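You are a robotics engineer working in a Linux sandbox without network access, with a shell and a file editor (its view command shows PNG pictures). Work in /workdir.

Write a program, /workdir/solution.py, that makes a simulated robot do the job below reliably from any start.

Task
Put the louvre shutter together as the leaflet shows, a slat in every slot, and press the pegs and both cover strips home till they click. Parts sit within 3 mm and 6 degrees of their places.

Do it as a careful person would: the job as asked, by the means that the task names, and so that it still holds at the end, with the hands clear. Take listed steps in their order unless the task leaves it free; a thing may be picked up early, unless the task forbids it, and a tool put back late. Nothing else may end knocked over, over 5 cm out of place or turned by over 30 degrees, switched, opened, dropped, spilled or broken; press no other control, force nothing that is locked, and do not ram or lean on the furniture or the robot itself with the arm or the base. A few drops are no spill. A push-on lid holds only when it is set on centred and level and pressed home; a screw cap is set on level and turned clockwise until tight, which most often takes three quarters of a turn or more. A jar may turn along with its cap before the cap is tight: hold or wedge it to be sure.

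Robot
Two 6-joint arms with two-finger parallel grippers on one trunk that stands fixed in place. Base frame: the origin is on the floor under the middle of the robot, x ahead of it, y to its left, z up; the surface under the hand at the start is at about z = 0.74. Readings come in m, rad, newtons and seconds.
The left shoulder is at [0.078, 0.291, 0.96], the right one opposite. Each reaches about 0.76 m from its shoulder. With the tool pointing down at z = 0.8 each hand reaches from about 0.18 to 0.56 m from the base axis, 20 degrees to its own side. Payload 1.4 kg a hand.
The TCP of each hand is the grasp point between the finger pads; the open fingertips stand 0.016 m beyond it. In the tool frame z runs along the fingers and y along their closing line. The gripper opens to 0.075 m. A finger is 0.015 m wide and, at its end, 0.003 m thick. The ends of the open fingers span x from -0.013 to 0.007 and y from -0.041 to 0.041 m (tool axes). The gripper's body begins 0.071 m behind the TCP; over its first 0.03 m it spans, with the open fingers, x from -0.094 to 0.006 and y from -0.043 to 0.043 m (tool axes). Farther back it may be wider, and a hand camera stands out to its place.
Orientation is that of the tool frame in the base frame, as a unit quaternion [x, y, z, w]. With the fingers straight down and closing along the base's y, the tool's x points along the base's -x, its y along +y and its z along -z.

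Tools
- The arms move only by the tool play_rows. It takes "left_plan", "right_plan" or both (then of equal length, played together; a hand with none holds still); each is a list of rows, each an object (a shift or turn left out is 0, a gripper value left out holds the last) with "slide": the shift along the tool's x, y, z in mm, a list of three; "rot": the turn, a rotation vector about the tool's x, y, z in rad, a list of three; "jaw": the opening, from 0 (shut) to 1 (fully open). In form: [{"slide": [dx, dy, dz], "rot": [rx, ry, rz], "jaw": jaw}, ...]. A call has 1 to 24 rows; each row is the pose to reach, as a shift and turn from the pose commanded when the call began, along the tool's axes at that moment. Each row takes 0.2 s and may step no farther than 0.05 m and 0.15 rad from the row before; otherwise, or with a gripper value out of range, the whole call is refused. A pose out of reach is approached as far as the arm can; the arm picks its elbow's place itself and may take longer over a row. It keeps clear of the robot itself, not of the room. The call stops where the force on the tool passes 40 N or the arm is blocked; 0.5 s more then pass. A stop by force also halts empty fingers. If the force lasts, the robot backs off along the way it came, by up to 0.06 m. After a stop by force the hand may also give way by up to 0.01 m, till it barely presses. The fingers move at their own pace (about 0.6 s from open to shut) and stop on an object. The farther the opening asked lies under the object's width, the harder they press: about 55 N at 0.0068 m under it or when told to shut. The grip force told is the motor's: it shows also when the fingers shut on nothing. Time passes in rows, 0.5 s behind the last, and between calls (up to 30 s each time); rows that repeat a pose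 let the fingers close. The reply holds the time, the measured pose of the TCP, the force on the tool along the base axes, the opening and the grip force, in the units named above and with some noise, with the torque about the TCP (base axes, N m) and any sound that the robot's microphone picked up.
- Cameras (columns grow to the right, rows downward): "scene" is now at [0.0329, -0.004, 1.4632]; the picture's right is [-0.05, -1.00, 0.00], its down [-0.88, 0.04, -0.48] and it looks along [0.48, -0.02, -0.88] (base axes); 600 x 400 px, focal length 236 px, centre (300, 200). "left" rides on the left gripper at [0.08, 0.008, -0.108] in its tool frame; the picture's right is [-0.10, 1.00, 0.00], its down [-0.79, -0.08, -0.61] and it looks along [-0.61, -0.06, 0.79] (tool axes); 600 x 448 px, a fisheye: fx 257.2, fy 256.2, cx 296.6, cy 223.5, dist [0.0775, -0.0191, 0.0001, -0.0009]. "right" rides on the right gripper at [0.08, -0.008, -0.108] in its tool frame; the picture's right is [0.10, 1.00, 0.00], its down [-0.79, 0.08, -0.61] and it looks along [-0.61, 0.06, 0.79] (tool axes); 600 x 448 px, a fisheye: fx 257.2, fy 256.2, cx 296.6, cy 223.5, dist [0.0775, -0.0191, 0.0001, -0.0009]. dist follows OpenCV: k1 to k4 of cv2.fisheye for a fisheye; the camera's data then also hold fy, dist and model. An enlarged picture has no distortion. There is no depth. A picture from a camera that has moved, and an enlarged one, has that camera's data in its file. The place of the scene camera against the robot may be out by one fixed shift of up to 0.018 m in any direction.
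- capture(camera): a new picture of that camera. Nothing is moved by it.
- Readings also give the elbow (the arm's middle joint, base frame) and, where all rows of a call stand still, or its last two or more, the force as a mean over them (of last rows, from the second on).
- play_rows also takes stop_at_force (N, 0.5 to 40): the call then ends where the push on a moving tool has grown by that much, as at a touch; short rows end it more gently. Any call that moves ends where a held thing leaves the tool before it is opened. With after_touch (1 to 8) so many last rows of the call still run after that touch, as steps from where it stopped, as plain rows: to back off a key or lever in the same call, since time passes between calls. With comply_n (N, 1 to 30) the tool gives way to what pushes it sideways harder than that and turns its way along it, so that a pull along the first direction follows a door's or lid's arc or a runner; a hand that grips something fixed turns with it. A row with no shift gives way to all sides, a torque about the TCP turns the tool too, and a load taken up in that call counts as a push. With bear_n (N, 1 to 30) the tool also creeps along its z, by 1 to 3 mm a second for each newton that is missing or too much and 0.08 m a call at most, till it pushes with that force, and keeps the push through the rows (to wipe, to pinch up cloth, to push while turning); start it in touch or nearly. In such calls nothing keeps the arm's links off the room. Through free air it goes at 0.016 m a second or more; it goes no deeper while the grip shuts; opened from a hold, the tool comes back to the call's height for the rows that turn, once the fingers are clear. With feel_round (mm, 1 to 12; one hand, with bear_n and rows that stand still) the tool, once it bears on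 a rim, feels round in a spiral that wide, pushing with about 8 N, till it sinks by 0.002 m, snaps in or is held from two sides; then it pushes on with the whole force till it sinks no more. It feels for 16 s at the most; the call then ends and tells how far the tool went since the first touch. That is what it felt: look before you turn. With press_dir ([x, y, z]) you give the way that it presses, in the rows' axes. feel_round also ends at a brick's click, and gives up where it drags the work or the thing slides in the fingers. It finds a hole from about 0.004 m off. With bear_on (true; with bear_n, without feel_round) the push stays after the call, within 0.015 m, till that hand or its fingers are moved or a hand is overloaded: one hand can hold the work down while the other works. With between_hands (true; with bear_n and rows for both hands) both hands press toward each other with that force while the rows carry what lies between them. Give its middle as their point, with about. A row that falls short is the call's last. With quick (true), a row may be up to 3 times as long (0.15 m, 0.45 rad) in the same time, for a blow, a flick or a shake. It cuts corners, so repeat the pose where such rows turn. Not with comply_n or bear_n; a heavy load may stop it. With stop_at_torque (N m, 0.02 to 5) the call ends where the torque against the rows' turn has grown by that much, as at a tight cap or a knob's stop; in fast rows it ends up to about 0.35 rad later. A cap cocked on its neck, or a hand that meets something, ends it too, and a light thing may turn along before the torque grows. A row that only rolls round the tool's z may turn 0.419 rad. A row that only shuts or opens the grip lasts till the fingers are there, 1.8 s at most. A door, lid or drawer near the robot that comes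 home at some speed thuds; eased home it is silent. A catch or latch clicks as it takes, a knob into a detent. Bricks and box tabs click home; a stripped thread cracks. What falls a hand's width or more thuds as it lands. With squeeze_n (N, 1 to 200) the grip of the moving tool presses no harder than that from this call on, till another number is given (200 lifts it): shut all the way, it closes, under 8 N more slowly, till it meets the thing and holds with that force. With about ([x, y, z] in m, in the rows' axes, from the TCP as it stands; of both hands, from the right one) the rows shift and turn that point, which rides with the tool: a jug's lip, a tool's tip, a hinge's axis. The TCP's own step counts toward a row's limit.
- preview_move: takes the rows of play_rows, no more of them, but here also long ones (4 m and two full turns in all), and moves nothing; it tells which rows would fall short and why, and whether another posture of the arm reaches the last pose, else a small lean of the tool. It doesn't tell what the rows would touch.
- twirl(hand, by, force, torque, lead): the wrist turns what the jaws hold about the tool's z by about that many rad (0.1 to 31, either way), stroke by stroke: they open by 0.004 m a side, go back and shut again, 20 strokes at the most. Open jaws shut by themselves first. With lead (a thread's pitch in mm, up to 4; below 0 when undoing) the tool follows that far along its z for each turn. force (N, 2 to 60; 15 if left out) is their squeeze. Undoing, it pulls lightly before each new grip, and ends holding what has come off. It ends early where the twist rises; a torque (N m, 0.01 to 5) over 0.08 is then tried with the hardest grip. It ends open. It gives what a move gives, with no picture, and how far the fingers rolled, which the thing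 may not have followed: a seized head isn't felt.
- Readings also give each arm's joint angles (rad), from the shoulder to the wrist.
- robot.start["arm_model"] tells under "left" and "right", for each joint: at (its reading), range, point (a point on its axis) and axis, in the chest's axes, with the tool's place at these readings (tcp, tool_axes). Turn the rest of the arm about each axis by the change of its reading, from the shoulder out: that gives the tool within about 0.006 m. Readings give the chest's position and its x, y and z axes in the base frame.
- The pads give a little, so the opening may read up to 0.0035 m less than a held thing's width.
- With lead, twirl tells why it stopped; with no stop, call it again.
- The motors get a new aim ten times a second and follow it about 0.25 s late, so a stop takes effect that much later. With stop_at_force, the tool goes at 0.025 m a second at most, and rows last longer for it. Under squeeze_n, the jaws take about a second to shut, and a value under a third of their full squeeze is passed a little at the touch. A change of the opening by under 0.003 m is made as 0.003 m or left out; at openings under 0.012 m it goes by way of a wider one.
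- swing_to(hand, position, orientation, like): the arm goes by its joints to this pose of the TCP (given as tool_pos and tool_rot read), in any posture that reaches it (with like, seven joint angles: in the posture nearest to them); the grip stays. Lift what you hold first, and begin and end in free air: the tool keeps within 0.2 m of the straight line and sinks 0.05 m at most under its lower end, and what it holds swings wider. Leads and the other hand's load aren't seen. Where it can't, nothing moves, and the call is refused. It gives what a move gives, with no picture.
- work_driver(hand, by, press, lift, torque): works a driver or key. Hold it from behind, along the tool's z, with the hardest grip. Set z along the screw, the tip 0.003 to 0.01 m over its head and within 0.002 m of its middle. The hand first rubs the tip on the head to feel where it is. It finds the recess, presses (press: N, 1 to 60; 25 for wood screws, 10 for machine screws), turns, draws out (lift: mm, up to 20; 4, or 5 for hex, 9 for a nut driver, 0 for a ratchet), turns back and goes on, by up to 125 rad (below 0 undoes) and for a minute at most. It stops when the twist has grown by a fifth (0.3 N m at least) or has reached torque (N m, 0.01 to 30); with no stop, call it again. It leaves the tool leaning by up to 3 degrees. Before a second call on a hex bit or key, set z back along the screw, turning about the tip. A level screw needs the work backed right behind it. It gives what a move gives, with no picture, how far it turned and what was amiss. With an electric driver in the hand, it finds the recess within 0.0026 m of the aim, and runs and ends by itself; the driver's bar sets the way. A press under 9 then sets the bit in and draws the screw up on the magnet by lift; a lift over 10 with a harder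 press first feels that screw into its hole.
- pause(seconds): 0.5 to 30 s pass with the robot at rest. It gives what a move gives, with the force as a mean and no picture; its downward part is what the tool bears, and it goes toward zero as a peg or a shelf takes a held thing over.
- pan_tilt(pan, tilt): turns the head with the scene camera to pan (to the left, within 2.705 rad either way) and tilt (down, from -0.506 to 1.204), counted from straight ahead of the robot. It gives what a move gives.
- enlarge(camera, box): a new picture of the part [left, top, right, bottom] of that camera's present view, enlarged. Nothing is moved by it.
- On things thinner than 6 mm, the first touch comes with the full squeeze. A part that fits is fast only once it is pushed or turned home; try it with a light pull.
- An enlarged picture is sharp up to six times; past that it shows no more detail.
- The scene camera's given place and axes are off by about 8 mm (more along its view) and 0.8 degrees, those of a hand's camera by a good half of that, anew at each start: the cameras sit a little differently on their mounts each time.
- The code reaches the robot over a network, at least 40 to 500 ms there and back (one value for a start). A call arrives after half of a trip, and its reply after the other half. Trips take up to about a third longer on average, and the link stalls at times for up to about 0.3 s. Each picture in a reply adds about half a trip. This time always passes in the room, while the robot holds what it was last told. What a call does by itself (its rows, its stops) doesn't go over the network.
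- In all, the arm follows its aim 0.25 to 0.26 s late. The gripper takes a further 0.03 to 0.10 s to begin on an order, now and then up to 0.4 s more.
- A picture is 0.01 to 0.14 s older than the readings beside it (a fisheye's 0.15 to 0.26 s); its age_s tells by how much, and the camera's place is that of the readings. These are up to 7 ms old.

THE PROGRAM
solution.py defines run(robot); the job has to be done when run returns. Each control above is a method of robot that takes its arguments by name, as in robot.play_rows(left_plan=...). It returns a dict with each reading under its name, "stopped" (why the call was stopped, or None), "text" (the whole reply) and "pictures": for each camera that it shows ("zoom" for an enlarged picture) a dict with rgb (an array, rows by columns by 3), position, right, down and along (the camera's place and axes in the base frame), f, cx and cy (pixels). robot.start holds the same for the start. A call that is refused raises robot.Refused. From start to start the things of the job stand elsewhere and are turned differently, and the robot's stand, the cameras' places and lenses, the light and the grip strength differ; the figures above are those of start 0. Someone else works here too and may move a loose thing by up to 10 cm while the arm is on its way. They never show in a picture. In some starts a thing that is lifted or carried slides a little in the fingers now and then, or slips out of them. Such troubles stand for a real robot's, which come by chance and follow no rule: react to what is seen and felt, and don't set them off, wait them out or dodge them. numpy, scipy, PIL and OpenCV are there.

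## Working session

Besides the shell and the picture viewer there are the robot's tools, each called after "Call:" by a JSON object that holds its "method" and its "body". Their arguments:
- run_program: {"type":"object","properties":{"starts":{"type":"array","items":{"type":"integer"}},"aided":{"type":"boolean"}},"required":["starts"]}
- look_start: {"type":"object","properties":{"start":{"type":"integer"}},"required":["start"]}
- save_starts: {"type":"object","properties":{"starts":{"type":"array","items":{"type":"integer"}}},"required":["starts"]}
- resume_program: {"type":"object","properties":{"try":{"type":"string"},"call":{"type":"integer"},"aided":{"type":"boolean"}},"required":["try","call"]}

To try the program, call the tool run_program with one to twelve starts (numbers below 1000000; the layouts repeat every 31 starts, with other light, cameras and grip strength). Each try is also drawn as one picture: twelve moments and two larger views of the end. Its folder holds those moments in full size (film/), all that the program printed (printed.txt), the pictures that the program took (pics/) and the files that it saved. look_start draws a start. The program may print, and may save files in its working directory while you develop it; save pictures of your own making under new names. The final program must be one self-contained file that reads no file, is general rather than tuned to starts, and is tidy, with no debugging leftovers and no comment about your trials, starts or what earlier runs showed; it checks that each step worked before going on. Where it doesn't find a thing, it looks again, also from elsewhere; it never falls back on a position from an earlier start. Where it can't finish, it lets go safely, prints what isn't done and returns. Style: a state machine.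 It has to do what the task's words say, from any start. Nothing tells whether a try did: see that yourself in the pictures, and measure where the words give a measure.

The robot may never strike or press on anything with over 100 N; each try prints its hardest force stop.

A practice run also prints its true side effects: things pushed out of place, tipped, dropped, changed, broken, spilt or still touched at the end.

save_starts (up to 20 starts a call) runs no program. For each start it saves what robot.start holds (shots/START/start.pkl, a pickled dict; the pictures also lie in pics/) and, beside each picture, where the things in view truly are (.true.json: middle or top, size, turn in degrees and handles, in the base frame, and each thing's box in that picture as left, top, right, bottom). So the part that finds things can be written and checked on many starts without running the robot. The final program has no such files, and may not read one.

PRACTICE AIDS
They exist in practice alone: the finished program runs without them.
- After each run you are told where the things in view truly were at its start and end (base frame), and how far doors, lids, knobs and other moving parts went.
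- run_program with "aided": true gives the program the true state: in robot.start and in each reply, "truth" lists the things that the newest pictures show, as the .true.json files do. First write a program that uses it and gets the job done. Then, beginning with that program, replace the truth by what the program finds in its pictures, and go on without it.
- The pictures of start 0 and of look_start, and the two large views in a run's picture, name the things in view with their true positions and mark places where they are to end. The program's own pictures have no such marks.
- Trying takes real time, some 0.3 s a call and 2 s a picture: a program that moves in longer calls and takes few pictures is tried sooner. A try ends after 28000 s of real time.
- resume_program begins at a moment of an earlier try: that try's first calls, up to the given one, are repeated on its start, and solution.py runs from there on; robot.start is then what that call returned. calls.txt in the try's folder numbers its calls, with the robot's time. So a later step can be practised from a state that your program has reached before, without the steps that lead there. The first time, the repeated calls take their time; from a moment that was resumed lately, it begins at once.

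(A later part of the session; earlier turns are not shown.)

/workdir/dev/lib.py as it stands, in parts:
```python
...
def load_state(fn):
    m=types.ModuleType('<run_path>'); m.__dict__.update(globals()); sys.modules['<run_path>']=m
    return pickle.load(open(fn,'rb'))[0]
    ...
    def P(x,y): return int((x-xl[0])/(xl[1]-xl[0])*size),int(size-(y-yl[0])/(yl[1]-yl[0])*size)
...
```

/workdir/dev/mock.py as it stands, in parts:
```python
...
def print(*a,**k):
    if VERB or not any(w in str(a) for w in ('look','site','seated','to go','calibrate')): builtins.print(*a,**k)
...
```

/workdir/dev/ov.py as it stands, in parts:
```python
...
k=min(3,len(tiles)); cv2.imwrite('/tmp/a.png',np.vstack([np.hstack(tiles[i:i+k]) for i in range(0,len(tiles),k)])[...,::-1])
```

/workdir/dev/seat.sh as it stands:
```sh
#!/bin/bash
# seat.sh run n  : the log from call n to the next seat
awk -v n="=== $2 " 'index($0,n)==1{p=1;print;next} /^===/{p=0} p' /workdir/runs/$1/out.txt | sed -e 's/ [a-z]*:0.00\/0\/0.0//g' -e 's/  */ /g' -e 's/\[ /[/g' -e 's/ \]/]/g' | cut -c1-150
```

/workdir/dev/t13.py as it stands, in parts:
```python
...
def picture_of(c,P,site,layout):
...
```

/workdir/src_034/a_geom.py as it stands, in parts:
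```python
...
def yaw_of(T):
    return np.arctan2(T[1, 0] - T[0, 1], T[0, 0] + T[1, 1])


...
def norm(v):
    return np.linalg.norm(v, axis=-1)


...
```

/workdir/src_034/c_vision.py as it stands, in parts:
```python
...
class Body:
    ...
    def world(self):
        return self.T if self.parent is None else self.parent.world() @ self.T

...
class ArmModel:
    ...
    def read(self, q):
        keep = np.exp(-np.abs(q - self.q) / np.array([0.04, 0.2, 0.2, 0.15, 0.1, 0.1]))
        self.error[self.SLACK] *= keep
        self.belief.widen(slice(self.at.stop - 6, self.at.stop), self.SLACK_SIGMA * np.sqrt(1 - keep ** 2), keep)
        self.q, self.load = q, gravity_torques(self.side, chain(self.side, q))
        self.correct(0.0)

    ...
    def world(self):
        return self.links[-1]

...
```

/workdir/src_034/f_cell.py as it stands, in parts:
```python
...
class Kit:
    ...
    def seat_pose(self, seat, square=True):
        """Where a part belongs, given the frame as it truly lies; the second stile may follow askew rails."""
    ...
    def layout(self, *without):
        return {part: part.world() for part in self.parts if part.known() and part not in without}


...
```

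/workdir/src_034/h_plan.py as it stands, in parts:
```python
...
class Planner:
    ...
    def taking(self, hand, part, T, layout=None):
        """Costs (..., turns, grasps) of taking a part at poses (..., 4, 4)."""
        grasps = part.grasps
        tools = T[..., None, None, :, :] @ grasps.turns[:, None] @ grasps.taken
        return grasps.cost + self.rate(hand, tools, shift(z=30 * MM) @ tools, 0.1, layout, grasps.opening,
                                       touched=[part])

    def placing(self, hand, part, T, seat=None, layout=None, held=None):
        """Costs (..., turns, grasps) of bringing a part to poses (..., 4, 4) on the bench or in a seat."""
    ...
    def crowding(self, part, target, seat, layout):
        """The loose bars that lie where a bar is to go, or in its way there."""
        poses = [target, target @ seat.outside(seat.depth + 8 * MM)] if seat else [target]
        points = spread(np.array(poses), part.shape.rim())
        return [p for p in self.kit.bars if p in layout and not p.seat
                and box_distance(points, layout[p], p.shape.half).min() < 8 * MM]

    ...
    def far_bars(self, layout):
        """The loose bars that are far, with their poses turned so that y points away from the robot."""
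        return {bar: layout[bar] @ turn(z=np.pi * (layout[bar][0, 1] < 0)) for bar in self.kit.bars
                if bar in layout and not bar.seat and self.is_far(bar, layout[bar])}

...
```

```bash
cd /workdir; cat > dev/pg.py <<'E'
import pickle,sys,numpy as np
run,a,b=sys.argv[1],int(sys.argv[2]),int(sys.argv[3])
for c in pickle.load(open(f'/workdir/runs/{run}/calls.pkl','rb')):
    if a<=c['n']<=b:
        t=c['r'].get('truth') or []; h=[k[:-5] for k in c['a'] if k.endswith('_plan')]
        if not h: continue
        p=np.array(c['r'][h[0]+'_tool_pos'])
        near=lambda n,k=1:[([round(v*1e3) for v in x['centre']],x['yaw'],x['tilt']) for x in sorted([x for x in t if x['name']==n],key=lambda x:np.linalg.norm(x['centre']-p))[:k]]
        print(c['n'],np.round(p*1e3,1),*near('walnut peg'),*near('tenoned rail'),*near('slotted stile',2))
E
python3 dev/pg.py 034_start11 258 300; python3 dev/pg.py 034_start12 220 292; python3 dev/ov.py 034_start11:250:260 034_start11:250:262 034_start11:250:266 034_start12:211:222 034_start12:211:226 034_start12:211:242
```

```text
258 [ 305.1 -254.5  816.7] ([308, -255, 792], 92.0, 0) ([447, -205, 756], 101.0, 0) ([343, -87, 756], 102.0, 0) ([496, -56, 756], 102.0, 0)
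259 [ 360.9 -221.5  845.6] ([363, -223, 822], 83.0, 0) ([447, -205, 756], 101.0, 0) ([343, -87, 756], 102.0, 0) ([496, -56, 756], 102.0, 0)
261 [ 370.9 -215.1  820.9] ([373, -217, 797], 83.0, 0) ([447, -205, 756], 101.0, 0) ([343, -87, 756], 102.0, 0) ([496, -56, 756], 102.0, 0)
263 [ 371.2 -218.9  821.7] ([374, -219, 798], 83.0, 0) ([447, -205, 756], 101.0, 0) ([343, -87, 756], 102.0, 0) ([496, -56, 756], 102.0, 0)
265 [ 371.4 -220.3  821.3] ([373, -221, 798], 83.0, 1) ([447, -205, 756], 101.0, 0) ([343, -87, 756], 102.0, 0) ([496, -56, 756], 102.0, 0)
267 [ 369.8 -219.1  816.1] ([372, -221, 792], 83.0, 0) ([447, -205, 756], 101.0, 0) ([343, -87, 756], 102.0, 0) ([496, -56, 756], 102.0, 0)
268 [ 369.8 -218.9  816. ] ([372, -221, 792], 83.0, 0) ([447, -205, 756], 101.0, 0) ([343, -87, 756], 102.0, 0) ([496, -56, 756], 102.0, 0)
269 [ 370.  -220.2  815.8] ([372, -220, 792], 78.0, 1) ([447, -205, 756], 101.0, 0) ([343, -87, 756], 102.0, 0) ([496, -56, 756], 102.0, 0)
270 [ 370.1 -219.7  816.1] ([372, -220, 792], 82.0, 0) ([447, -205, 756], 101.0, 0) ([343, -87, 756], 102.0, 0) ([496, -56, 756], 102.0, 0)
272 [ 370.5 -219.6  826.6] ([373, -220, 803], 82.0, 0) ([447, -205, 756], 101.0, 0) ([343, -87, 756], 102.0, 0) ([496, -56, 756], 102.0, 0)
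273 [ 370.5 -216.9  822.1] ([373, -219, 798], 82.0, 1) ([447, -205, 756], 101.0, 0) ([343, -87, 756], 102.0, 0) ([496, -56, 756], 102.0, 0)
275 [ 371.  -217.3  822.7] ([373, -219, 799], 82.0, 1) ([447, -205, 756], 101.0, 0) ([343, -87, 756], 102.0, 0) ([496, -56, 756], 102.0, 0)
277 [ 369.6 -217.2  822.2] ([372, -219, 798], 82.0, 1) ([447, -205, 756], 101.0, 0) ([343, -87, 756], 102.0, 0) ([496, -56, 756], 102.0, 0)
279 [ 371.  -216.7  816.5] ([373, -218, 792], 82.0, 0) ([447, -205, 756], 101.0, 0) ([343, -87, 756], 102.0, 0) ([496, -56, 756], 102.0, 0)
280 [ 370.8 -216.8  816.3] ([373, -218, 792], 82.0, 0) ([447, -205, 756], 101.0, 0) ([343, -87, 756], 102.0, 0) ([496, -56, 756], 102.0, 0)
281 [ 370.6 -217.6  815.7] ([373, -217, 792], 78.0, 0) ([447, -205, 756], 101.0, 0) ([343, -87, 756], 102.0, 0) ([496, -56, 756], 102.0, 0)
282 [ 369.9 -217.1  815.9] ([373, -217, 792], 82.0, 0) ([447, -205, 756], 101.0, 0) ([343, -87, 756], 102.0, 0) ([496, -56, 756], 102.0, 0)
284 [ 370.2 -216.8  826.1] ([372, -217, 802], 82.0, 1) ([447, -205, 756], 101.0, 0) ([343, -87, 756], 102.0, 0) ([496, -56, 756], 102.0, 0)
285 [ 362.2 -218.3  848.6] ([364, -219, 825], 82.0, 1) ([447, -205, 756], 101.0, 0) ([343, -87, 756], 102.0, 0) ([496, -56, 756], 102.0, 0)
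288 [ 369.6 -220.4  818.8] ([372, -221, 795], 82.0, 1) ([447, -205, 756], 101.0, 0) ([343, -87, 756], 102.0, 0) ([496, -56, 756], 102.0, 0)
290 [ 371.1 -219.2  820.3] ([373, -220, 797], 82.0, 1) ([447, -205, 756], 101.0, 0) ([343, -87, 756], 102.0, 0) ([496, -56, 756], 102.0, 0)
292 [ 370.2 -219.4  816.1] ([372, -220, 792], 82.0, 1) ([447, -205, 756], 101.0, 0) ([343, -87, 756], 102.0, 0) ([496, -56, 756], 102.0, 0)
293 [ 367.6 -221.3  810.4] ([370, -222, 787], 78.0, 1) ([447, -206, 756], 101.0, 0) ([341, -87, 756], 101.0, 0) ([496, -56, 756], 102.0, 0)
294 [ 367.5 -222.   810.4] ([369, -222, 786], 82.0, 1) ([447, -206, 756], 101.0, 0) ([340, -87, 756], 101.0, 0) ([496, -56, 756], 102.0, 0)
295 [ 366.9 -220.5  805.6] ([369, -222, 781], 82.0, 1) ([447, -206, 756], 101.0, 0) ([340, -88, 756], 100.0, 0) ([496, -56, 756], 102.0, 0)
296 [ 367.4 -219.7  805.1] ([369, -222, 781], 83.0, 1) ([447, -205, 756], 101.0, 0) ([340, -87, 756], 100.0, 0) ([496, -56, 756], 102.0, 0)
297 [ 368.6 -220.9  805. ] ([371, -221, 781], 79.0, 1) ([447, -205, 756], 101.0, 0) ([341, -87, 756], 101.0, 0) ([496, -56, 756], 102.0, 0)
298 [ 368.6 -220.3  805. ] ([371, -221, 781], 83.0, 1) ([447, -205, 756], 101.0, 0) ([341, -87, 756], 101.0, 0) ([496, -56, 756], 102.0, 0)
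299 [ 369.4 -219.4  805.2] ([371, -220, 781], 83.0, 1) ([447, -205, 756], 101.0, 0) ([341, -87, 756], 101.0, 0) ([496, -56, 756], 102.0, 0)
300 [ 369.5 -219.9  805.1] ([371, -220, 781], 83.0, 1) ([447, -205, 756], 101.0, 0) ([341, -87, 756], 101.0, 0) ([496, -56, 756], 102.0, 0)
220 [374.6 -95.5 913. ] ([390, -183, 765], 98.0, 0) ([541, -174, 756], 112.0, 0) ([418, -75, 756], 112.0, 0) ([563, -18, 756], 112.0, 0)
221 [365.3  37.4 859.9] ([390, -183, 765], 98.0, 0) ([440, 81, 756], 112.0, 0) ([418, -75, 756], 112.0, 0) ([563, -18, 756], 112.0, 0)
223 [372.6  40.9 827.1] ([390, -183, 765], 98.0, 0) ([440, 81, 756], 112.0, 0) ([418, -75, 756], 112.0, 0) ([563, -18, 756], 112.0, 0)
225 [373.1  41.6 827.4] ([390, -183, 765], 98.0, 0) ([440, 81, 756], 112.0, 0) ([418, -75, 756], 112.0, 0) ([563, -18, 756], 112.0, 0)
227 [371.4  40.6 820. ] ([390, -183, 765], 98.0, 0) ([440, 81, 756], 112.0, 0) ([418, -75, 756], 112.0, 0) ([563, -18, 756], 112.0, 0)
228 [370.2  41.8 819.8] ([390, -183, 765], 98.0, 0) ([440, 81, 756], 112.0, 0) ([418, -75, 756], 112.0, 0) ([563, -18, 756], 112.0, 0)
229 [371.4  40.7 820.5] ([390, -183, 765], 98.0, 0) ([440, 81, 756], 112.0, 0) ([418, -75, 756], 112.0, 0) ([563, -18, 756], 112.0, 0)
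230 [370.7  41.1 820.2] ([390, -183, 765], 98.0, 0) ([440, 81, 756], 112.0, 0) ([418, -75, 756], 112.0, 0) ([563, -18, 756], 112.0, 0)
231 [368.5  42.8 820.4] ([390, -183, 765], 98.0, 0) ([440, 81, 756], 112.0, 0) ([418, -75, 756], 112.0, 0) ([563, -18, 756], 112.0, 0)
232 [369.5  42.  819.8] ([390, -183, 765], 98.0, 0) ([440, 81, 756], 112.0, 0) ([418, -75, 756], 112.0, 0) ([563, -18, 756], 112.0, 0)
233 [370.4  42.  820. ] ([390, -183, 765], 98.0, 0) ([440, 81, 756], 112.0, 0) ([418, -75, 756], 112.0, 0) ([563, -18, 756], 112.0, 0)
234 [369.5  42.3 819.8] ([390, -183, 765], 98.0, 0) ([440, 81, 756], 112.0, 0) ([418, -75, 756], 112.0, 0) ([563, -18, 756], 112.0, 0)
236 [371.3  39.8 829.4] ([390, -183, 765], 98.0, 0) ([440, 81, 756], 112.0, 0) ([418, -75, 756], 112.0, 0) ([563, -18, 756], 112.0, 0)
237 [369.6  41.6 825.3] ([390, -183, 765], 98.0, 0) ([440, 81, 756], 112.0, 0) ([418, -75, 756], 112.0, 0) ([563, -18, 756], 112.0, 0)
239 [370.7  41.4 826.2] ([390, -183, 765], 98.0, 0) ([440, 81, 756], 112.0, 0) ([418, -75, 756], 112.0, 0) ([563, -18, 756], 112.0, 0)
241 [370.9  41.8 826.2] ([390, -183, 765], 98.0, 0) ([440, 81, 756], 112.0, 0) ([418, -75, 756], 112.0, 0) ([563, -18, 756], 112.0, 0)
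243 [370.5  42.2 819.9] ([390, -183, 765], 98.0, 0) ([440, 81, 756], 112.0, 0) ([418, -75, 756], 112.0, 0) ([563, -18, 756], 112.0, 0)
244 [370.4  41.9 819.7] ([390, -183, 765], 98.0, 0) ([440, 81, 756], 112.0, 0) ([418, -75, 756], 112.0, 0) ([563, -18, 756], 112.0, 0)
245 [370.4  42.  820.4] ([390, -183, 765], 98.0, 0) ([440, 81, 756], 112.0, 0) ([418, -75, 756], 112.0, 0) ([563, -18, 756], 112.0, 0)
246 [369.6  42.5 820. ] ([390, -183, 765], 98.0, 0) ([440, 81, 756], 112.0, 0) ([418, -75, 756], 112.0, 0) ([563, -18, 756], 112.0, 0)
247 [369.6  42.3 819.9] ([390, -183, 765], 98.0, 0) ([440, 81, 756], 112.0, 0) ([418, -75, 756], 112.0, 0) ([563, -18, 756], 112.0, 0)
248 [369.5  42.2 819.8] ([390, -183, 765], 98.0, 0) ([440, 81, 756], 112.0, 0) ([418, -75, 756], 112.0, 0) ([563, -18, 756], 112.0, 0)
249 [369.1  42.3 819.8] ([390, -183, 765], 98.0, 0) ([440, 81, 756], 112.0, 0) ([418, -75, 756], 112.0, 0) ([563, -18, 756], 112.0, 0)
250 [369.1  42.2 819.7] ([390, -183, 765], 98.0, 0) ([440, 81, 756], 112.0, 0) ([418, -75, 756], 112.0, 0) ([563, -18, 756], 112.0, 0)
252 [371.1  38.6 827.5] ([390, -183, 765], 98.0, 0) ([440, 81, 756], 112.0, 0) ([418, -75, 756], 112.0, 0) ([563, -18, 756], 112.0, 0)
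253 [365.8  33.3 861. ] ([390, -183, 765], 98.0, 0) ([440, 81, 756], 112.0, 0) ([418, -75, 756], 112.0, 0) ([563, -18, 756], 112.0, 0)
256 [368.9  42.7 826.1] ([390, -183, 765], 98.0, 0) ([440, 81, 756], 112.0, 0) ([418, -75, 756], 112.0, 0) ([563, -18, 756], 112.0, 0)
258 [369.9  41.2 824.5] ([390, -183, 765], 98.0, 0) ([440, 81, 756], 112.0, 0) ([418, -75, 756], 112.0, 0) ([563, -18, 756], 112.0, 0)
260 [370.7  41.4 825.9] ([390, -183, 765], 98.0, 0) ([440, 81, 756], 112.0, 0) ([418, -75, 756], 112.0, 0) ([563, -18, 756], 112.0, 0)
262 [370.5  41.2 819.8] ([390, -183, 765], 98.0, 0) ([440, 81, 756], 112.0, 0) ([418, -75, 756], 112.0, 0) ([563, -18, 756], 112.0, 0)
263 [370.4  41.2 819.6] ([390, -183, 765], 98.0, 0) ([440, 81, 756], 112.0, 0) ([418, -75, 756], 112.0, 0) ([563, -18, 756], 112.0, 0)
264 [370.   41.9 820.1] ([390, -183, 765], 98.0, 0) ([440, 81, 756], 112.0, 0) ([418, -75, 756], 112.0, 0) ([563, -18, 756], 112.0, 0)
265 [370.1  41.7 819.9] ([390, -183, 765], 98.0, 0) ([440, 81, 756], 112.0, 0) ([418, -75, 756], 112.0, 0) ([563, -18, 756], 112.0, 0)
266 [370.4  41.9 820.1] ([390, -183, 765], 98.0, 0) ([440, 81, 756], 112.0, 0) ([418, -75, 756], 112.0, 0) ([563, -18, 756], 112.0, 0)
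267 [369.8  42.2 819.7] ([390, -183, 765], 98.0, 0) ([440, 81, 756], 112.0, 0) ([418, -75, 756], 112.0, 0) ([563, -18, 756], 112.0, 0)
268 [370.   42.1 819.7] ([390, -183, 765], 98.0, 0) ([440, 81, 756], 112.0, 0) ([418, -75, 756], 112.0, 0) ([563, -18, 756], 112.0, 0)
269 [369.3  42.4 819.7] ([390, -183, 765], 98.0, 0) ([440, 81, 756], 112.0, 0) ([418, -75, 756], 112.0, 0) ([563, -18, 756], 112.0, 0)
271 [370.3  38.9 827.7] ([390, -183, 765], 98.0, 0) ([440, 81, 756], 112.0, 0) ([418, -75, 756], 112.0, 0) ([563, -18, 756], 112.0, 0)
272 [365.2  33.  860.7] ([390, -183, 765], 98.0, 0) ([440, 81, 756], 112.0, 0) ([418, -75, 756], 112.0, 0) ([563, -18, 756], 112.0, 0)
275 [371.6  41.1 824.8] ([390, -183, 765], 98.0, 0) ([440, 81, 756], 112.0, 0) ([418, -75, 756], 112.0, 0) ([563, -18, 756], 112.0, 0)
277 [372.9  40.8 826.1] ([390, -183, 765], 98.0, 0) ([440, 81, 756], 112.0, 0) ([418, -75, 756], 112.0, 0) ([563, -18, 756], 112.0, 0)
279 [373.1  39.9 826.1] ([390, -183, 765], 98.0, 0) ([440, 81, 756], 112.0, 0) ([418, -75, 756], 112.0, 0) ([563, -18, 756], 112.0, 0)
281 [372.1  40.3 820. ] ([390, -183, 765], 98.0, 0) ([440, 81, 756], 112.0, 0) ([418, -75, 756], 112.0, 0) ([563, -18, 756], 112.0, 0)
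282 [371.2  40.7 819.7] ([390, -183, 765], 98.0, 0) ([440, 81, 756], 112.0, 0) ([418, -75, 756], 112.0, 0) ([563, -18, 756], 112.0, 0)
283 [371.7  40.8 820.1] ([390, -183, 765], 98.0, 0) ([440, 81, 756], 112.0, 0) ([418, -75, 756], 112.0, 0) ([563, -18, 756], 112.0, 0)
284 [371.6  40.7 820. ] ([390, -183, 765], 98.0, 0) ([440, 81, 756], 112.0, 0) ([418, -75, 756], 112.0, 0) ([563, -18, 756], 112.0, 0)
285 [370.4  41.9 820. ] ([390, -183, 765], 98.0, 0) ([440, 81, 756], 112.0, 0) ([418, -75, 756], 112.0, 0) ([563, -18, 756], 112.0, 0)
286 [371.4  40.9 819.8] ([390, -183, 765], 98.0, 0) ([440, 81, 756], 112.0, 0) ([418, -75, 756], 112.0, 0) ([563, -18, 756], 112.0, 0)
287 [367.   40.3 809.6] ([390, -183, 765], 98.0, 0) ([440, 80, 756], 112.0, 0) ([415, -78, 756], 113.0, 0) ([563, -18, 756], 112.0, 0)
288 [367.   40.1 809.4] ([390, -183, 765], 98.0, 0) ([440, 80, 756], 112.0, 0) ([415, -78, 756], 113.0, 0) ([563, -18, 756], 112.0, 0)
289 [369.5  40.5 808.7] ([390, -183, 765], 98.0, 0) ([440, 80, 756], 112.0, 0) ([416, -77, 756], 113.0, 0) ([563, -18, 756], 112.0, 0)
290 [369.7  41.  809.2] ([390, -183, 765], 98.0, 0) ([440, 80, 756], 112.0, 0) ([416, -77, 756], 113.0, 0) ([563, -18, 756], 112.0, 0)
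291 [369.6  41.  809.1] ([390, -183, 765], 98.0, 0) ([440, 80, 756], 112.0, 0) ([416, -77, 756], 113.0, 0) ([563, -18, 756], 112.0, 0)
292 [368.7  42.1 809.3] ([390, -183, 765], 98.0, 0) ([440, 80, 756], 112.0, 0) ([416, -77, 756], 112.0, 0) ([563, -18, 756], 112.0, 0)
```

View /tmp/a.png

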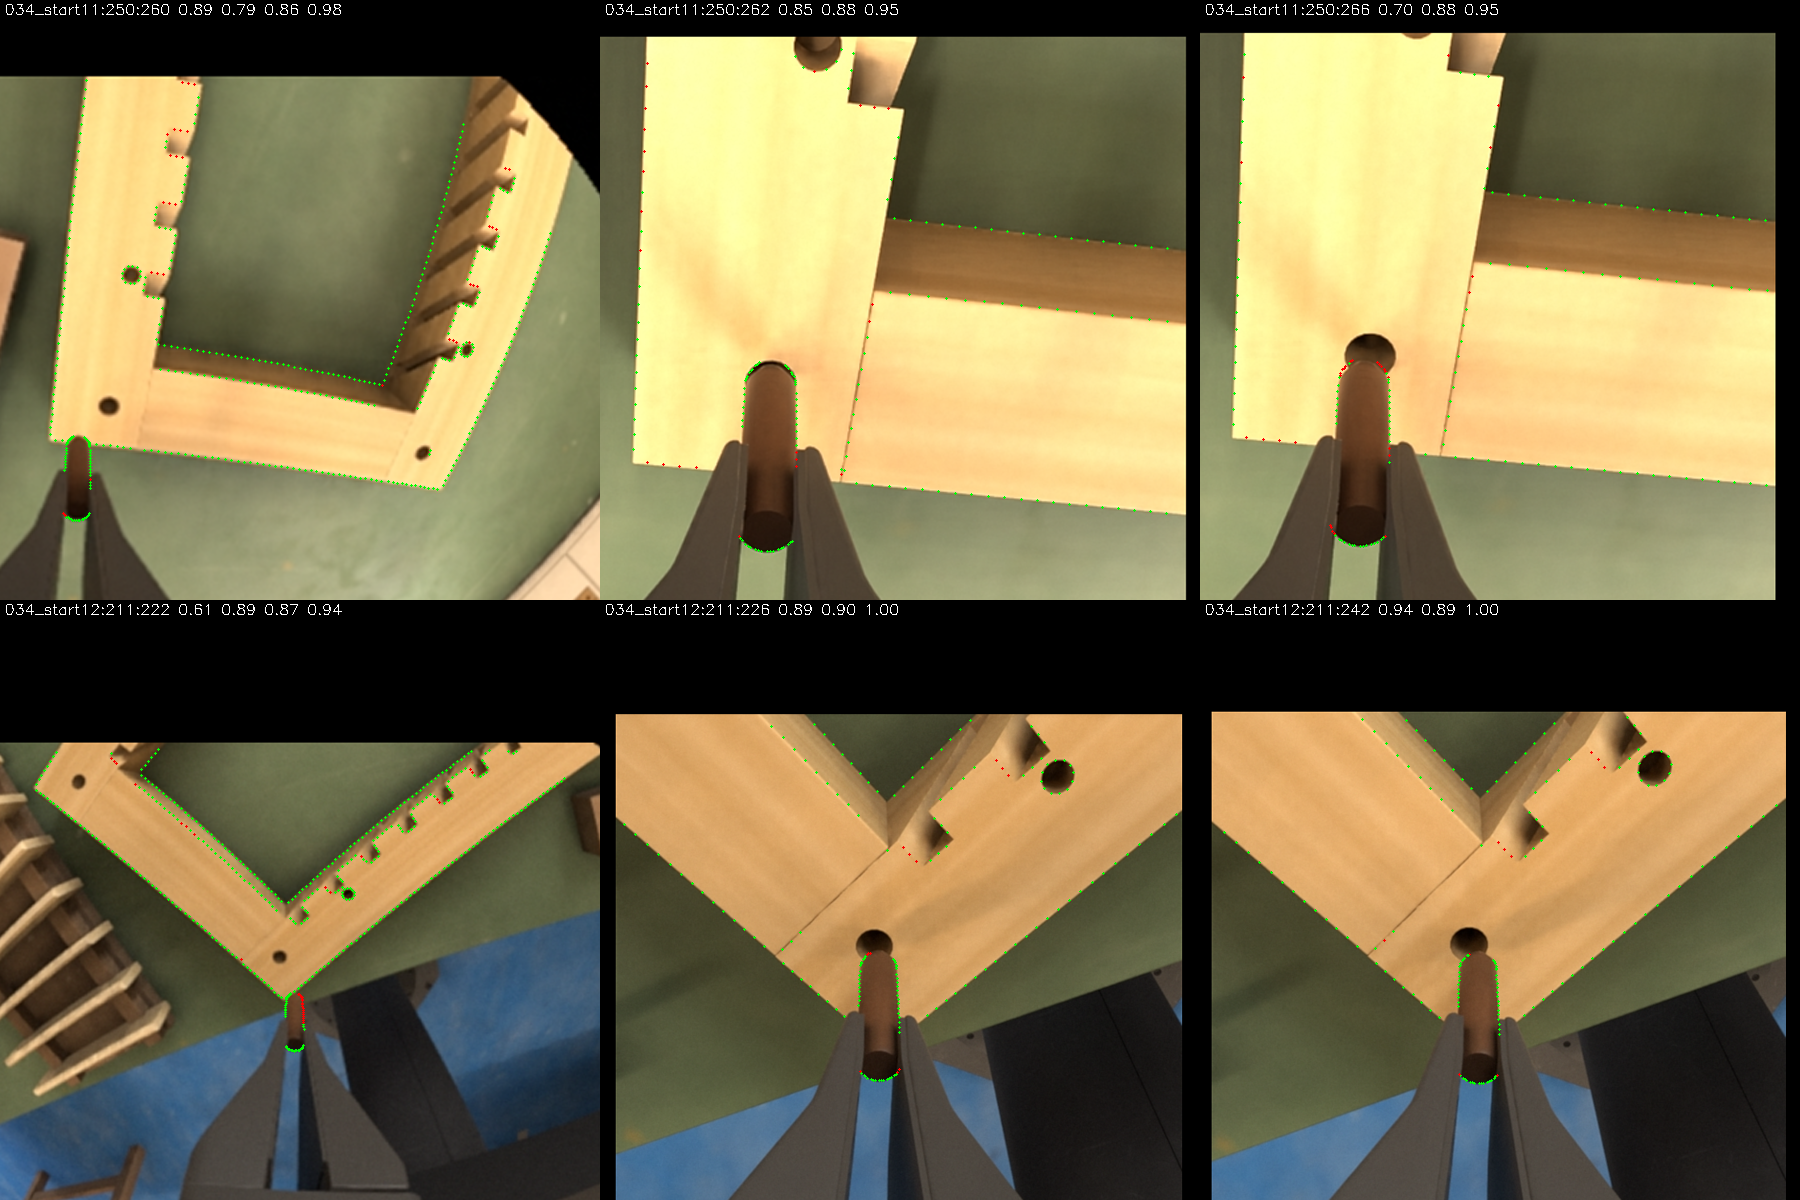

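```bash
cd /workdir; for a in "11 584" "6 663" "15 602" "14 377" "14 555"; do set -- $a; echo "#### $a"; dev/seat.sh 034_start$1 $2 | grep -v " ready " | tail -13| cut -c1-130; done; cat dev/t13.py; grep -A8 "^=== 664" runs/034_start16/out.txt | tail -8| cut -c1-200
```

```text
#### 11 584
598 l slide 0.0 1 32.0 [1.2 -0.8 0.7 0. 0. 0.] F [0.3 0.8 0.4] w 4.9
599 l slide 0.0 1 25.6 [0.9 -0.8 0.8 0. -0. -0.2] F [-1.5 0.7 0.1] w 4.9
600 l slide 0.0 1 21.3 [0.6 -0.3 0.9 4. 4.1 -4.2] F [-1.2 0.4 1.4] w 4.9
604 l look stile:0.97/144/0.6 stile:0.90/166/0.4 rail:0.97/78/0.3 rail:0.96/96/0.2 slat:0.71/69/11.6
 seated slat 21.3 [0.6 0.3 8.7 -0.4 6.9 -2.9]
 inspect slat 10.3 5.4 0 0
606 l look stile:0.97/158/0.6 stile:0.86/172/0.3 rail:0.97/78/0.1 rail:0.96/103/0.1 slat:0.54/64/6.7
609 l tamped 2 0.3 [0.1 0.5 -0.3 -1.1 -0.6 -4.7] F [-3.7 3.1 3.7] w 0.0
610 l tamped 3 0.2 [0.1 0.4 -0.2 -0.3 -0.9 -6.2] F [-1.2 4.2 4.9] w 0.0
611 l tamped 4 -0.3 [0. -0.1 0.3 0.9 0.2 -5.3] F [-1.7 4.9 4.8] w 0.0
614 l look stile:0.96/141/1.2 stile:0.91/161/0.2 rail:0.96/79/0.4 rail:0.94/71/0.1 slat:0.67/73/0.1
 to go 0.4
616 REVIEW stile:0.94/304/0.7>0.0 rail:0.99/85/0.2>0.6 rail:0.98/110/0.1>0.4 stile:0.93/254/0.4>1.2 peg:0.99/36/0.4>-1.0 peg:0.99/
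#### 6 663
678 l slide 1.3 1 22.2 [0.2 -1.9 0.7 -0. 2.3 -1.9] F [-1. 2.8 3.4] w 4.8
679 l slide 2.6 1 22.1 [0.4 -1.9 0.7 -0. 2.5 -0.] F [-0.1 1. 3.8] w 4.8
680 l slide 3.5 1 22.1 [1.1 -2. 1. -0. 7.3 -0.1] F [-1.5 0.8 3.5] w 4.8
684 l look stile:0.97/170/1.8 stile:0.90/181/0.5 rail:0.98/78/0.1 rail:0.93/96/0.1 slat:0.68/67/13.6
 seated slat 22.1 [0.6 0.1 8.1 -0.4 5.4 -4.6]
 inspect slat 9.0 1.8 0 0
686 l look stile:0.96/172/0.4 stile:0.89/190/0.4 rail:0.98/78/0.0 rail:0.94/102/0.1 slat:0.65/94/7.2
689 l tamped 2 0.5 [-1. -1.9 -0.5 1.6 5.6 -3.] F [-1.1 2.5 3.9] w 0.0
690 l tamped 3 0.0 [-1.3 -1.9 -0. 3. 4.8 -1.8] F [-1.2 3.9 4.2] w 0.0
691 l tamped 4 -0.3 [-1.5 -2.3 0.3 5.9 4. -2.5] F [-0.3 3.5 4.9] w 0.0
694 l look stile:0.83/170/2.8 stile:0.84/174/1.6 rail:0.94/78/0.8 rail:0.79/71/0.2 slat:0.63/75/0.5
 to go 0.7
696 REVIEW stile:0.92/328/1.8>0.0 rail:0.79/119/0.6>0.7 rail:0.97/112/0.3>0.3 stile:0.89/285/0.1>1.1 peg:0.99/39/0.6>0.1 peg:1.00/
#### 15 602
616 l slide 0.0 1 30.1 [-0.3 0.1 0.8 -0. 0.2 0.] F [-0.5 0.9 0.9] w 5.0
617 l slide 0.0 1 26.0 [-0.5 -0.4 0.8 -0. 0.2 0.] F [-1.1 1.1 1.7] w 5.0
618 l slide 0.0 1 21.0 [-1.2 0.4 0.6 -1.2 1.8 0.9] F [-0.7 0.6 1.1] w 5.0
622 l look stile:0.97/159/0.8 stile:0.90/197/0.4 rail:0.98/78/0.1 rail:0.94/98/0.2 slat:0.79/70/12.1
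 seated slat 21.0 [0.7 0. 8.6 -0.5 3.8 -5.]
 inspect slat 9.3 0.5 0 0
624 l look stile:0.96/173/0.7 stile:0.87/218/0.2 rail:0.98/78/0.1 rail:0.92/104/0.1 slat:0.68/100/11.0
627 l tamped 2 0.1 [-0.4 -1.5 -0.1 2.8 -1.2 0.6] F [-1. 1.4 2.7] w 0.0
628 l tamped 3 -0.2 [-0.5 -1.6 0.2 2.4 0.2 1.4] F [-2.3 3.7 3.6] w 0.0
629 l tamped 4 -0.8 [-0.7 -1.9 0.8 4.6 1.1 1.2] F [-2.2 4.4 4.7] w 0.0
632 l look stile:0.97/164/1.1 stile:0.91/193/0.6 rail:0.98/78/0.2 rail:0.96/98/0.1 slat:0.80/74/0.4
 to go -0.1
634 REVIEW stile:0.94/326/1.0>0.0 rail:0.96/112/0.5>0.5 rail:0.98/109/0.4>0.3 stile:0.90/303/0.9>1.9 peg:0.99/36/1.0>-0.2 peg:0.98
#### 14 377
399 l slide 0.9 1 2.0 [1.4 1.8 0.1 -2.7 0.5 -2.6] F [-2.2 4. 2.6] w 5.1
400 l slide 2.1 1 1.7 [1.1 1.9 0.1 -0.5 0. -5.2] F [-0.3 1.9 3.8] w 5.1
401 l slide 3.3 1 1.3 [1.2 1.9 0.1 -5.9 0.5 -5.2] F [-0.7 2.5 3.5] w 5.1
402 l slide 3.5 1 1.1 [1.1 1.9 0.1 -7.9 0. -4.8] F [-0.4 1.9 3.3] w 5.1
406 l look stile:0.90/114/2.1 stile:0.84/181/0.8 rail:0.97/73/0.1 rail:0.72/44/0.2 slat:0.77/99/1.3
 seated slat 1.1 [-0.5 0.5 2. 1.1 -4.6 -1.3]
 inspect slat 2.7 4.3 0 0
408 l look stile:0.89/213/0.3 stile:0.85/208/0.7 rail:0.98/72/0.1 rail:0.75/77/0.2 slat:0.71/104/2.3
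411 l tamped 2 -0.7 [0.3 1.3 0.7 1. 4.8 -1.8] F [-0.6 3. 3.3] w 0.0
412 l tamped 3 -2.2 [0.1 2.8 2.2 -2.1 2.3 0.7] F [-6.5 6.4 5.7] w 0.0
413 l tamped 4 -3.8 [0.2 4.4 3.8 -7.1 2.1 -0.2] F [-2.3 3.1 3.5] w 0.0
416 l look stile:0.49/151/0.7 stile:0.64/206/2.8 rail:0.95/73/0.2 rail:0.00/72/0.0 slat:0.68/46/1.8
 to go -0.8
#### 14 555
557 l look slat:0.78/109/0.7
559 l look slat:0.63/173/0.4
560 l at grasp [0.4 0.6 -0.4 -5.2 -0.8 -0.9] F [0.1 0.2 0.3] w 19.8
swung? 0.72 0.71
564 l look held slat:0.72/102/1.1 stile:0.97/165/0.9 stile:0.91/224/0.4 rail:0.99/78/0.0 rail:0.94/107/0.2
566 l look slat:0.75/91/0.1 stile:0.98/171/0.7 stile:0.93/183/0.2 rail:0.99/78/0.0 rail:0.86/93/0.1
567 l slide 0.0 1 28.9 [0. -0.4 0.1 0. 0. 0.] F [-0.8 1.2 0.1] w 5.1
568 l slide 0.0 1 25.4 [-0.5 -0.4 0.2 0. 0. 0.] F [-0.1 0.2 0.5] w 5.1
569 l slide 0.0 1 19.5 [-0.5 -0.1 0.1 0. 0. 0.] F [-1.2 1.6 0.7] w 5.1
573 l look stile:0.98/169/0.5 stile:0.93/194/0.1 rail:0.99/78/0.0 rail:0.95/97/0.2 slat:0.51/70/18.1
 seated slat 19.5 [0.2 -0.5 1. 0.3 1.7 -3.3]
 inspect slat 1.4 1.0 0 0
575 REVIEW stile:0.95/318/1.1>0.0 rail:0.97/111/0.4>0.6 rail:0.90/111/0.6>-0.0 stile:0.92/298/0.4>1.4 peg:1.00/30/0.1>-1.1 peg:0.9
exec(open('/workdir/dev/lib.py').read())
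def picture_of(c,P,site,layout):
    im=np.zeros(GRID.shape[:2]+(3,),np.uint8); b=c.bench
    im[b.room>0]=(60,100,60); im[b.to_low==0]=(120,120,120); im[b.to_tall==0]=(200,60,60)
    for p,T in layout.items(): cv2.fillConvexPoly(im,outline(apply(T,block(p.shape.half))),(230,200,120) if p.grasps else (110,70,40))
    for p,T in layout.items():
        if p.grasps: cv2.fillConvexPoly(im,outline(apply(T,block(p.shape.half))),(230,200,120))
    if site is not None:
        for s in c.kit.frame_seats: cv2.polylines(im,[outline(apply(site@s.local,block(c.kit.suiting(s)[0].shape.half)))],True,(0,255,255) if s.depth else (255,0,255))
    return np.ascontiguousarray(im.transpose(1,0,2)[::-1,::-1])[60:]
def fresh(s):
    c0=pickle.load(open(f'/tmp/surv{s}.pkl','rb')); st=pickle.load(open(f'/workdir/shots/{s}/start.pkl','rb'))
    J=Job(types.SimpleNamespace(start=st)); c=J.cell
    for a,b in zip(J.kit.parts,c0.kit.parts): a.T,a.found=b.T,b.found
    for h in c.hands: h.aim=h.motors=h.rest.copy(); h.arm.read(h.rest.copy()); h.calibrated=True
    c.bench=c0.bench; J.planner=Planner(c,c0.bench); J.worker=Worker(c,J.planner); return J
if __name__=='__main__':
  for s in map(int,sys.argv[1:]):
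    J=fresh(s); c,P,K=J.cell,J.planner,J.kit; t=time.time(); lay=K.layout(); print('== start',s,'front %.3f left %.3f'%(c.bench.front,c.bench.left_edge))
    try:
        site,m=P.choose_site()
        if m: print('NUDGE',(m.target-m.part.world())[:2,3]); m.part.place(None,m.target,np.zeros(6))
    except Setback as e: print('ERR',repr(e)); site=None
    cv2.imwrite(f'/tmp/site{s}.png',picture_of(c,P,site,lay)[...,::-1]); o=[]
    if site is not None:
        seats=list(K.seats)
        for _ in range(34):
            m=P.next_move(K.layout(),site,seats[0])
            if not m: o.append('FAIL:'+seats.pop(0).name)
            else:
                d=(m.target-m.part.world())[:3,3]
                o.append(f"{m.hand.name[0].upper()}{m.part.name[:2]}{'' if m.seat else '*'+m.skill+'(%d)'%(norm(d)*1e3*np.sign(d[0]))}:{m.cost:.1f}")
                if m.skill=='draw': K.rack.T=shift(*d)@K.rack.T; K.drawn-=d[0]
                else: m.part.place(None,m.target,np.zeros(6))
                if m.seat: seats.pop(0).fill(m.part)
            if not seats: break
    print(' '.join(o),f'{time.time()-t:.0f}s',flush=True)
667 l look strip:0.92/176/1.8
669 l look strip:0.83/176/2.1
670 l at grasp [-0.2  2.4  0.4 -2.  -4.4 -4.1] F [-1.7 -0.4 -0.4] w 37.7
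[672] STOP stopped in row 6 (left hand): the held thing left the tool; the commanded pose is now the measured one
Setback: the left hand was stopped on its way
DROP strip [544.3 340.  789.1]
a pose is out of reach
RESCUE back in place True
```

```bash
cd /workdir; grep "^=== 664\|^=== 633" runs/034_start16/out.txt; ls runs/034_start16/state_* | tail -3; ls runs/034_start18/state_*; cat > /tmp/h1.py <<'E'
exec(open('/workdir/dev/t13.py').read().split("if __name__")[0])
import os
for fn in ('state_664','state_678'):
    if not os.path.exists(f'/workdir/runs/034_start16/{fn}.pkl'): continue
    j=load_state(f'/workdir/runs/034_start16/{fn}.pkl'); K=j.kit; P=j.planner; L=K.layout()
    for s in K.strips: print(s.found,s.parent and s.parent.name,s.seat,s.world()[:3,3],np.degrees(yaw_of(s.world())))
    s=[s for s in K.strips if not s.seat][0]; seat=K.seats[18]; h=j.cell.left
    a=P.taking(h,s,s.world(),L); b=P.taking(h,s,s.world()); c=P.placing(h,s,K.seat_pose(seat),seat,{p:T for p,T in L.items() if p is not s})
    print(np.isfinite(a).sum(),np.isfinite(b).sum(),np.isfinite(c).sum(),(a+c.min(0)).min())
    print(np.round(a.min(0).reshape(-1),1)); print(np.round(b.min(0).reshape(-1),1)); print(np.round(c.min(0),1))
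fn=sorted(glob.glob('/workdir/runs/034_start18/state_*'),key=lambda s:int(s.split('_')[-1][:-4]))[-1]
j=load_state(fn); K=j.kit; P=j.planner; L=K.layout(); j.cell.bench=P.bench
cv2.imwrite('/tmp/a.png',picture_of(j.cell,P,K.stiles[0].world(),L)[...,::-1])
s=K.stiles[1]; seat=K.seats[3]
for h in j.hands:
    a=P.taking(h,s,s.world(),L); b=P.taking(h,s,s.world()); c=P.placing(h,s,K.seat_pose(seat),seat,{p:T for p,T in L.items() if p is not s}); d=P.placing(h,s,K.seat_pose(seat),seat)
    print(h.name,[np.isfinite(x).sum() for x in(a,b,c,d)],[x.min() for x in (a,b,c,d)],(a+c.min(0)).min())
print(P.far_bars(L).keys(),P.crowding(s,K.seat_pose(seat),seat,L),s.world())
E
python3 /tmp/h1.py; grep "^site\|^SITE" runs/034_start18/out.txt
```

```text
=== 633 t=1138.7 wall=2539 seat 17 left strip insert 1.5 roll 0 taken [81.5 -0.  14.3] lean [-0.2  0. ]
=== 664 t=1193.1 wall=2662 seat 18 left strip insert 2.3 roll 0 taken [66.4 -0.  14.9] lean [-0.58  0.  ]
runs/034_start16/state_664.pkl
runs/034_start16/state_678.pkl
runs/034_start16/state_85.pkl
runs/034_start18/state_106.pkl
runs/034_start18/state_146.pkl
runs/034_start18/state_151.pkl
runs/034_start18/state_154.pkl
runs/034_start18/state_157.pkl
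runs/034_start18/state_160.pkl
runs/034_start18/state_163.pkl
runs/034_start18/state_166.pkl
runs/034_start18/state_169.pkl
runs/034_start18/state_18.pkl
runs/034_start18/state_35.pkl
runs/034_start18/state_72.pkl
runs/034_start18/state_80.pkl
runs/034_start18/state_90.pkl
True strip rack None [0.5415 0.3383 0.7599] 172.50801773770317
True stile <__main__.Seat object at 0x7f4b0a780470> [ 0.3718 -0.1249  0.7771] -90.65158225543779
25 36 4 2.3827439266291135
[inf 1.2 inf 1.2 1.3 1.5 inf inf inf 2.  2.  2.2 1.  1.1 1.3 1.3 1.5 1.8 inf inf inf 2.5 2.5 2.7 inf inf inf 4.5 4.4 4.6 inf inf inf 5.1 5.  5.2 inf inf inf 5.4 5.2 5.4]
[0.4 0.4 0.7 0.5 0.7 1.  0.6 0.5 1.1 0.6 0.9 1.1 0.9 0.9 1.1 1.  1.2 1.5 1.1 1.  inf 1.2 1.4 1.6 3.4 3.  inf 3.1 3.3 3.5 inf 3.7 inf 3.7 3.8 4.1 inf 4.9 inf 4.3 4.4 4.6]
[inf inf inf inf inf 0.9 inf inf inf inf inf 1.1 inf inf inf inf 1.1 0.8 inf inf inf inf inf inf inf inf inf inf inf inf inf inf inf inf inf inf inf inf inf inf inf inf]
True strip rack None [0.536  0.3374 0.7607] -7.443444062392148
True stile <__main__.Seat object at 0x7f4b0a782200> [ 0.3713 -0.1247  0.7772] -90.60992914477815
22 36 4 inf
[inf inf inf inf inf inf 1.7 1.7 2.1 1.7 inf inf inf inf inf inf inf inf 2.2 2.2 inf 2.2 2.2 2.5 4.3 4.1 inf 4.1 4.2 4.4 inf 4.7 inf 4.7 4.7 4.9 inf 5.7 inf 5.2 5.2 5.4]
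[0.4 0.4 0.7 0.5 0.7 1.  0.5 0.5 1.  0.6 0.9 1.1 0.9 0.9 1.1 1.  1.2 1.5 1.1 1.  inf 1.1 1.4 1.6 3.2 3.  inf 3.1 3.3 3.5 inf 3.6 inf 3.6 3.8 4.1 inf 4.5 inf 4.2 4.4 4.6]
[inf inf inf inf inf 0.9 inf inf inf inf inf 1.1 inf inf inf inf 1.1 0.7 inf inf inf inf inf inf inf inf inf inf inf inf inf inf inf inf inf inf inf inf inf inf inf inf]
left [np.int64(0), np.int64(0), np.int64(0), np.int64(20)] [np.float64(inf), np.float64(inf), np.float64(inf), np.float64(0.42650420976624087)] inf
right [np.int64(172), np.int64(172), np.int64(0), np.int64(0)] [np.float64(0.8357042190298778), np.float64(0.43275367270376536), np.float64(inf), np.float64(inf)] inf
dict_keys([]) [] [[ 1.     -0.0069 -0.0001  0.5065]
 [ 0.0069  1.      0.0067 -0.3552]
 [ 0.     -0.0067  1.      0.7557]
 [ 0.      0.      0.      1.    ]]
site [ 0.542 -0.06 ] 121 0.013 16.8 52.7
site [ 0.542 -0.028] 111 0.011 18.0 175.7
SITE [53]
```

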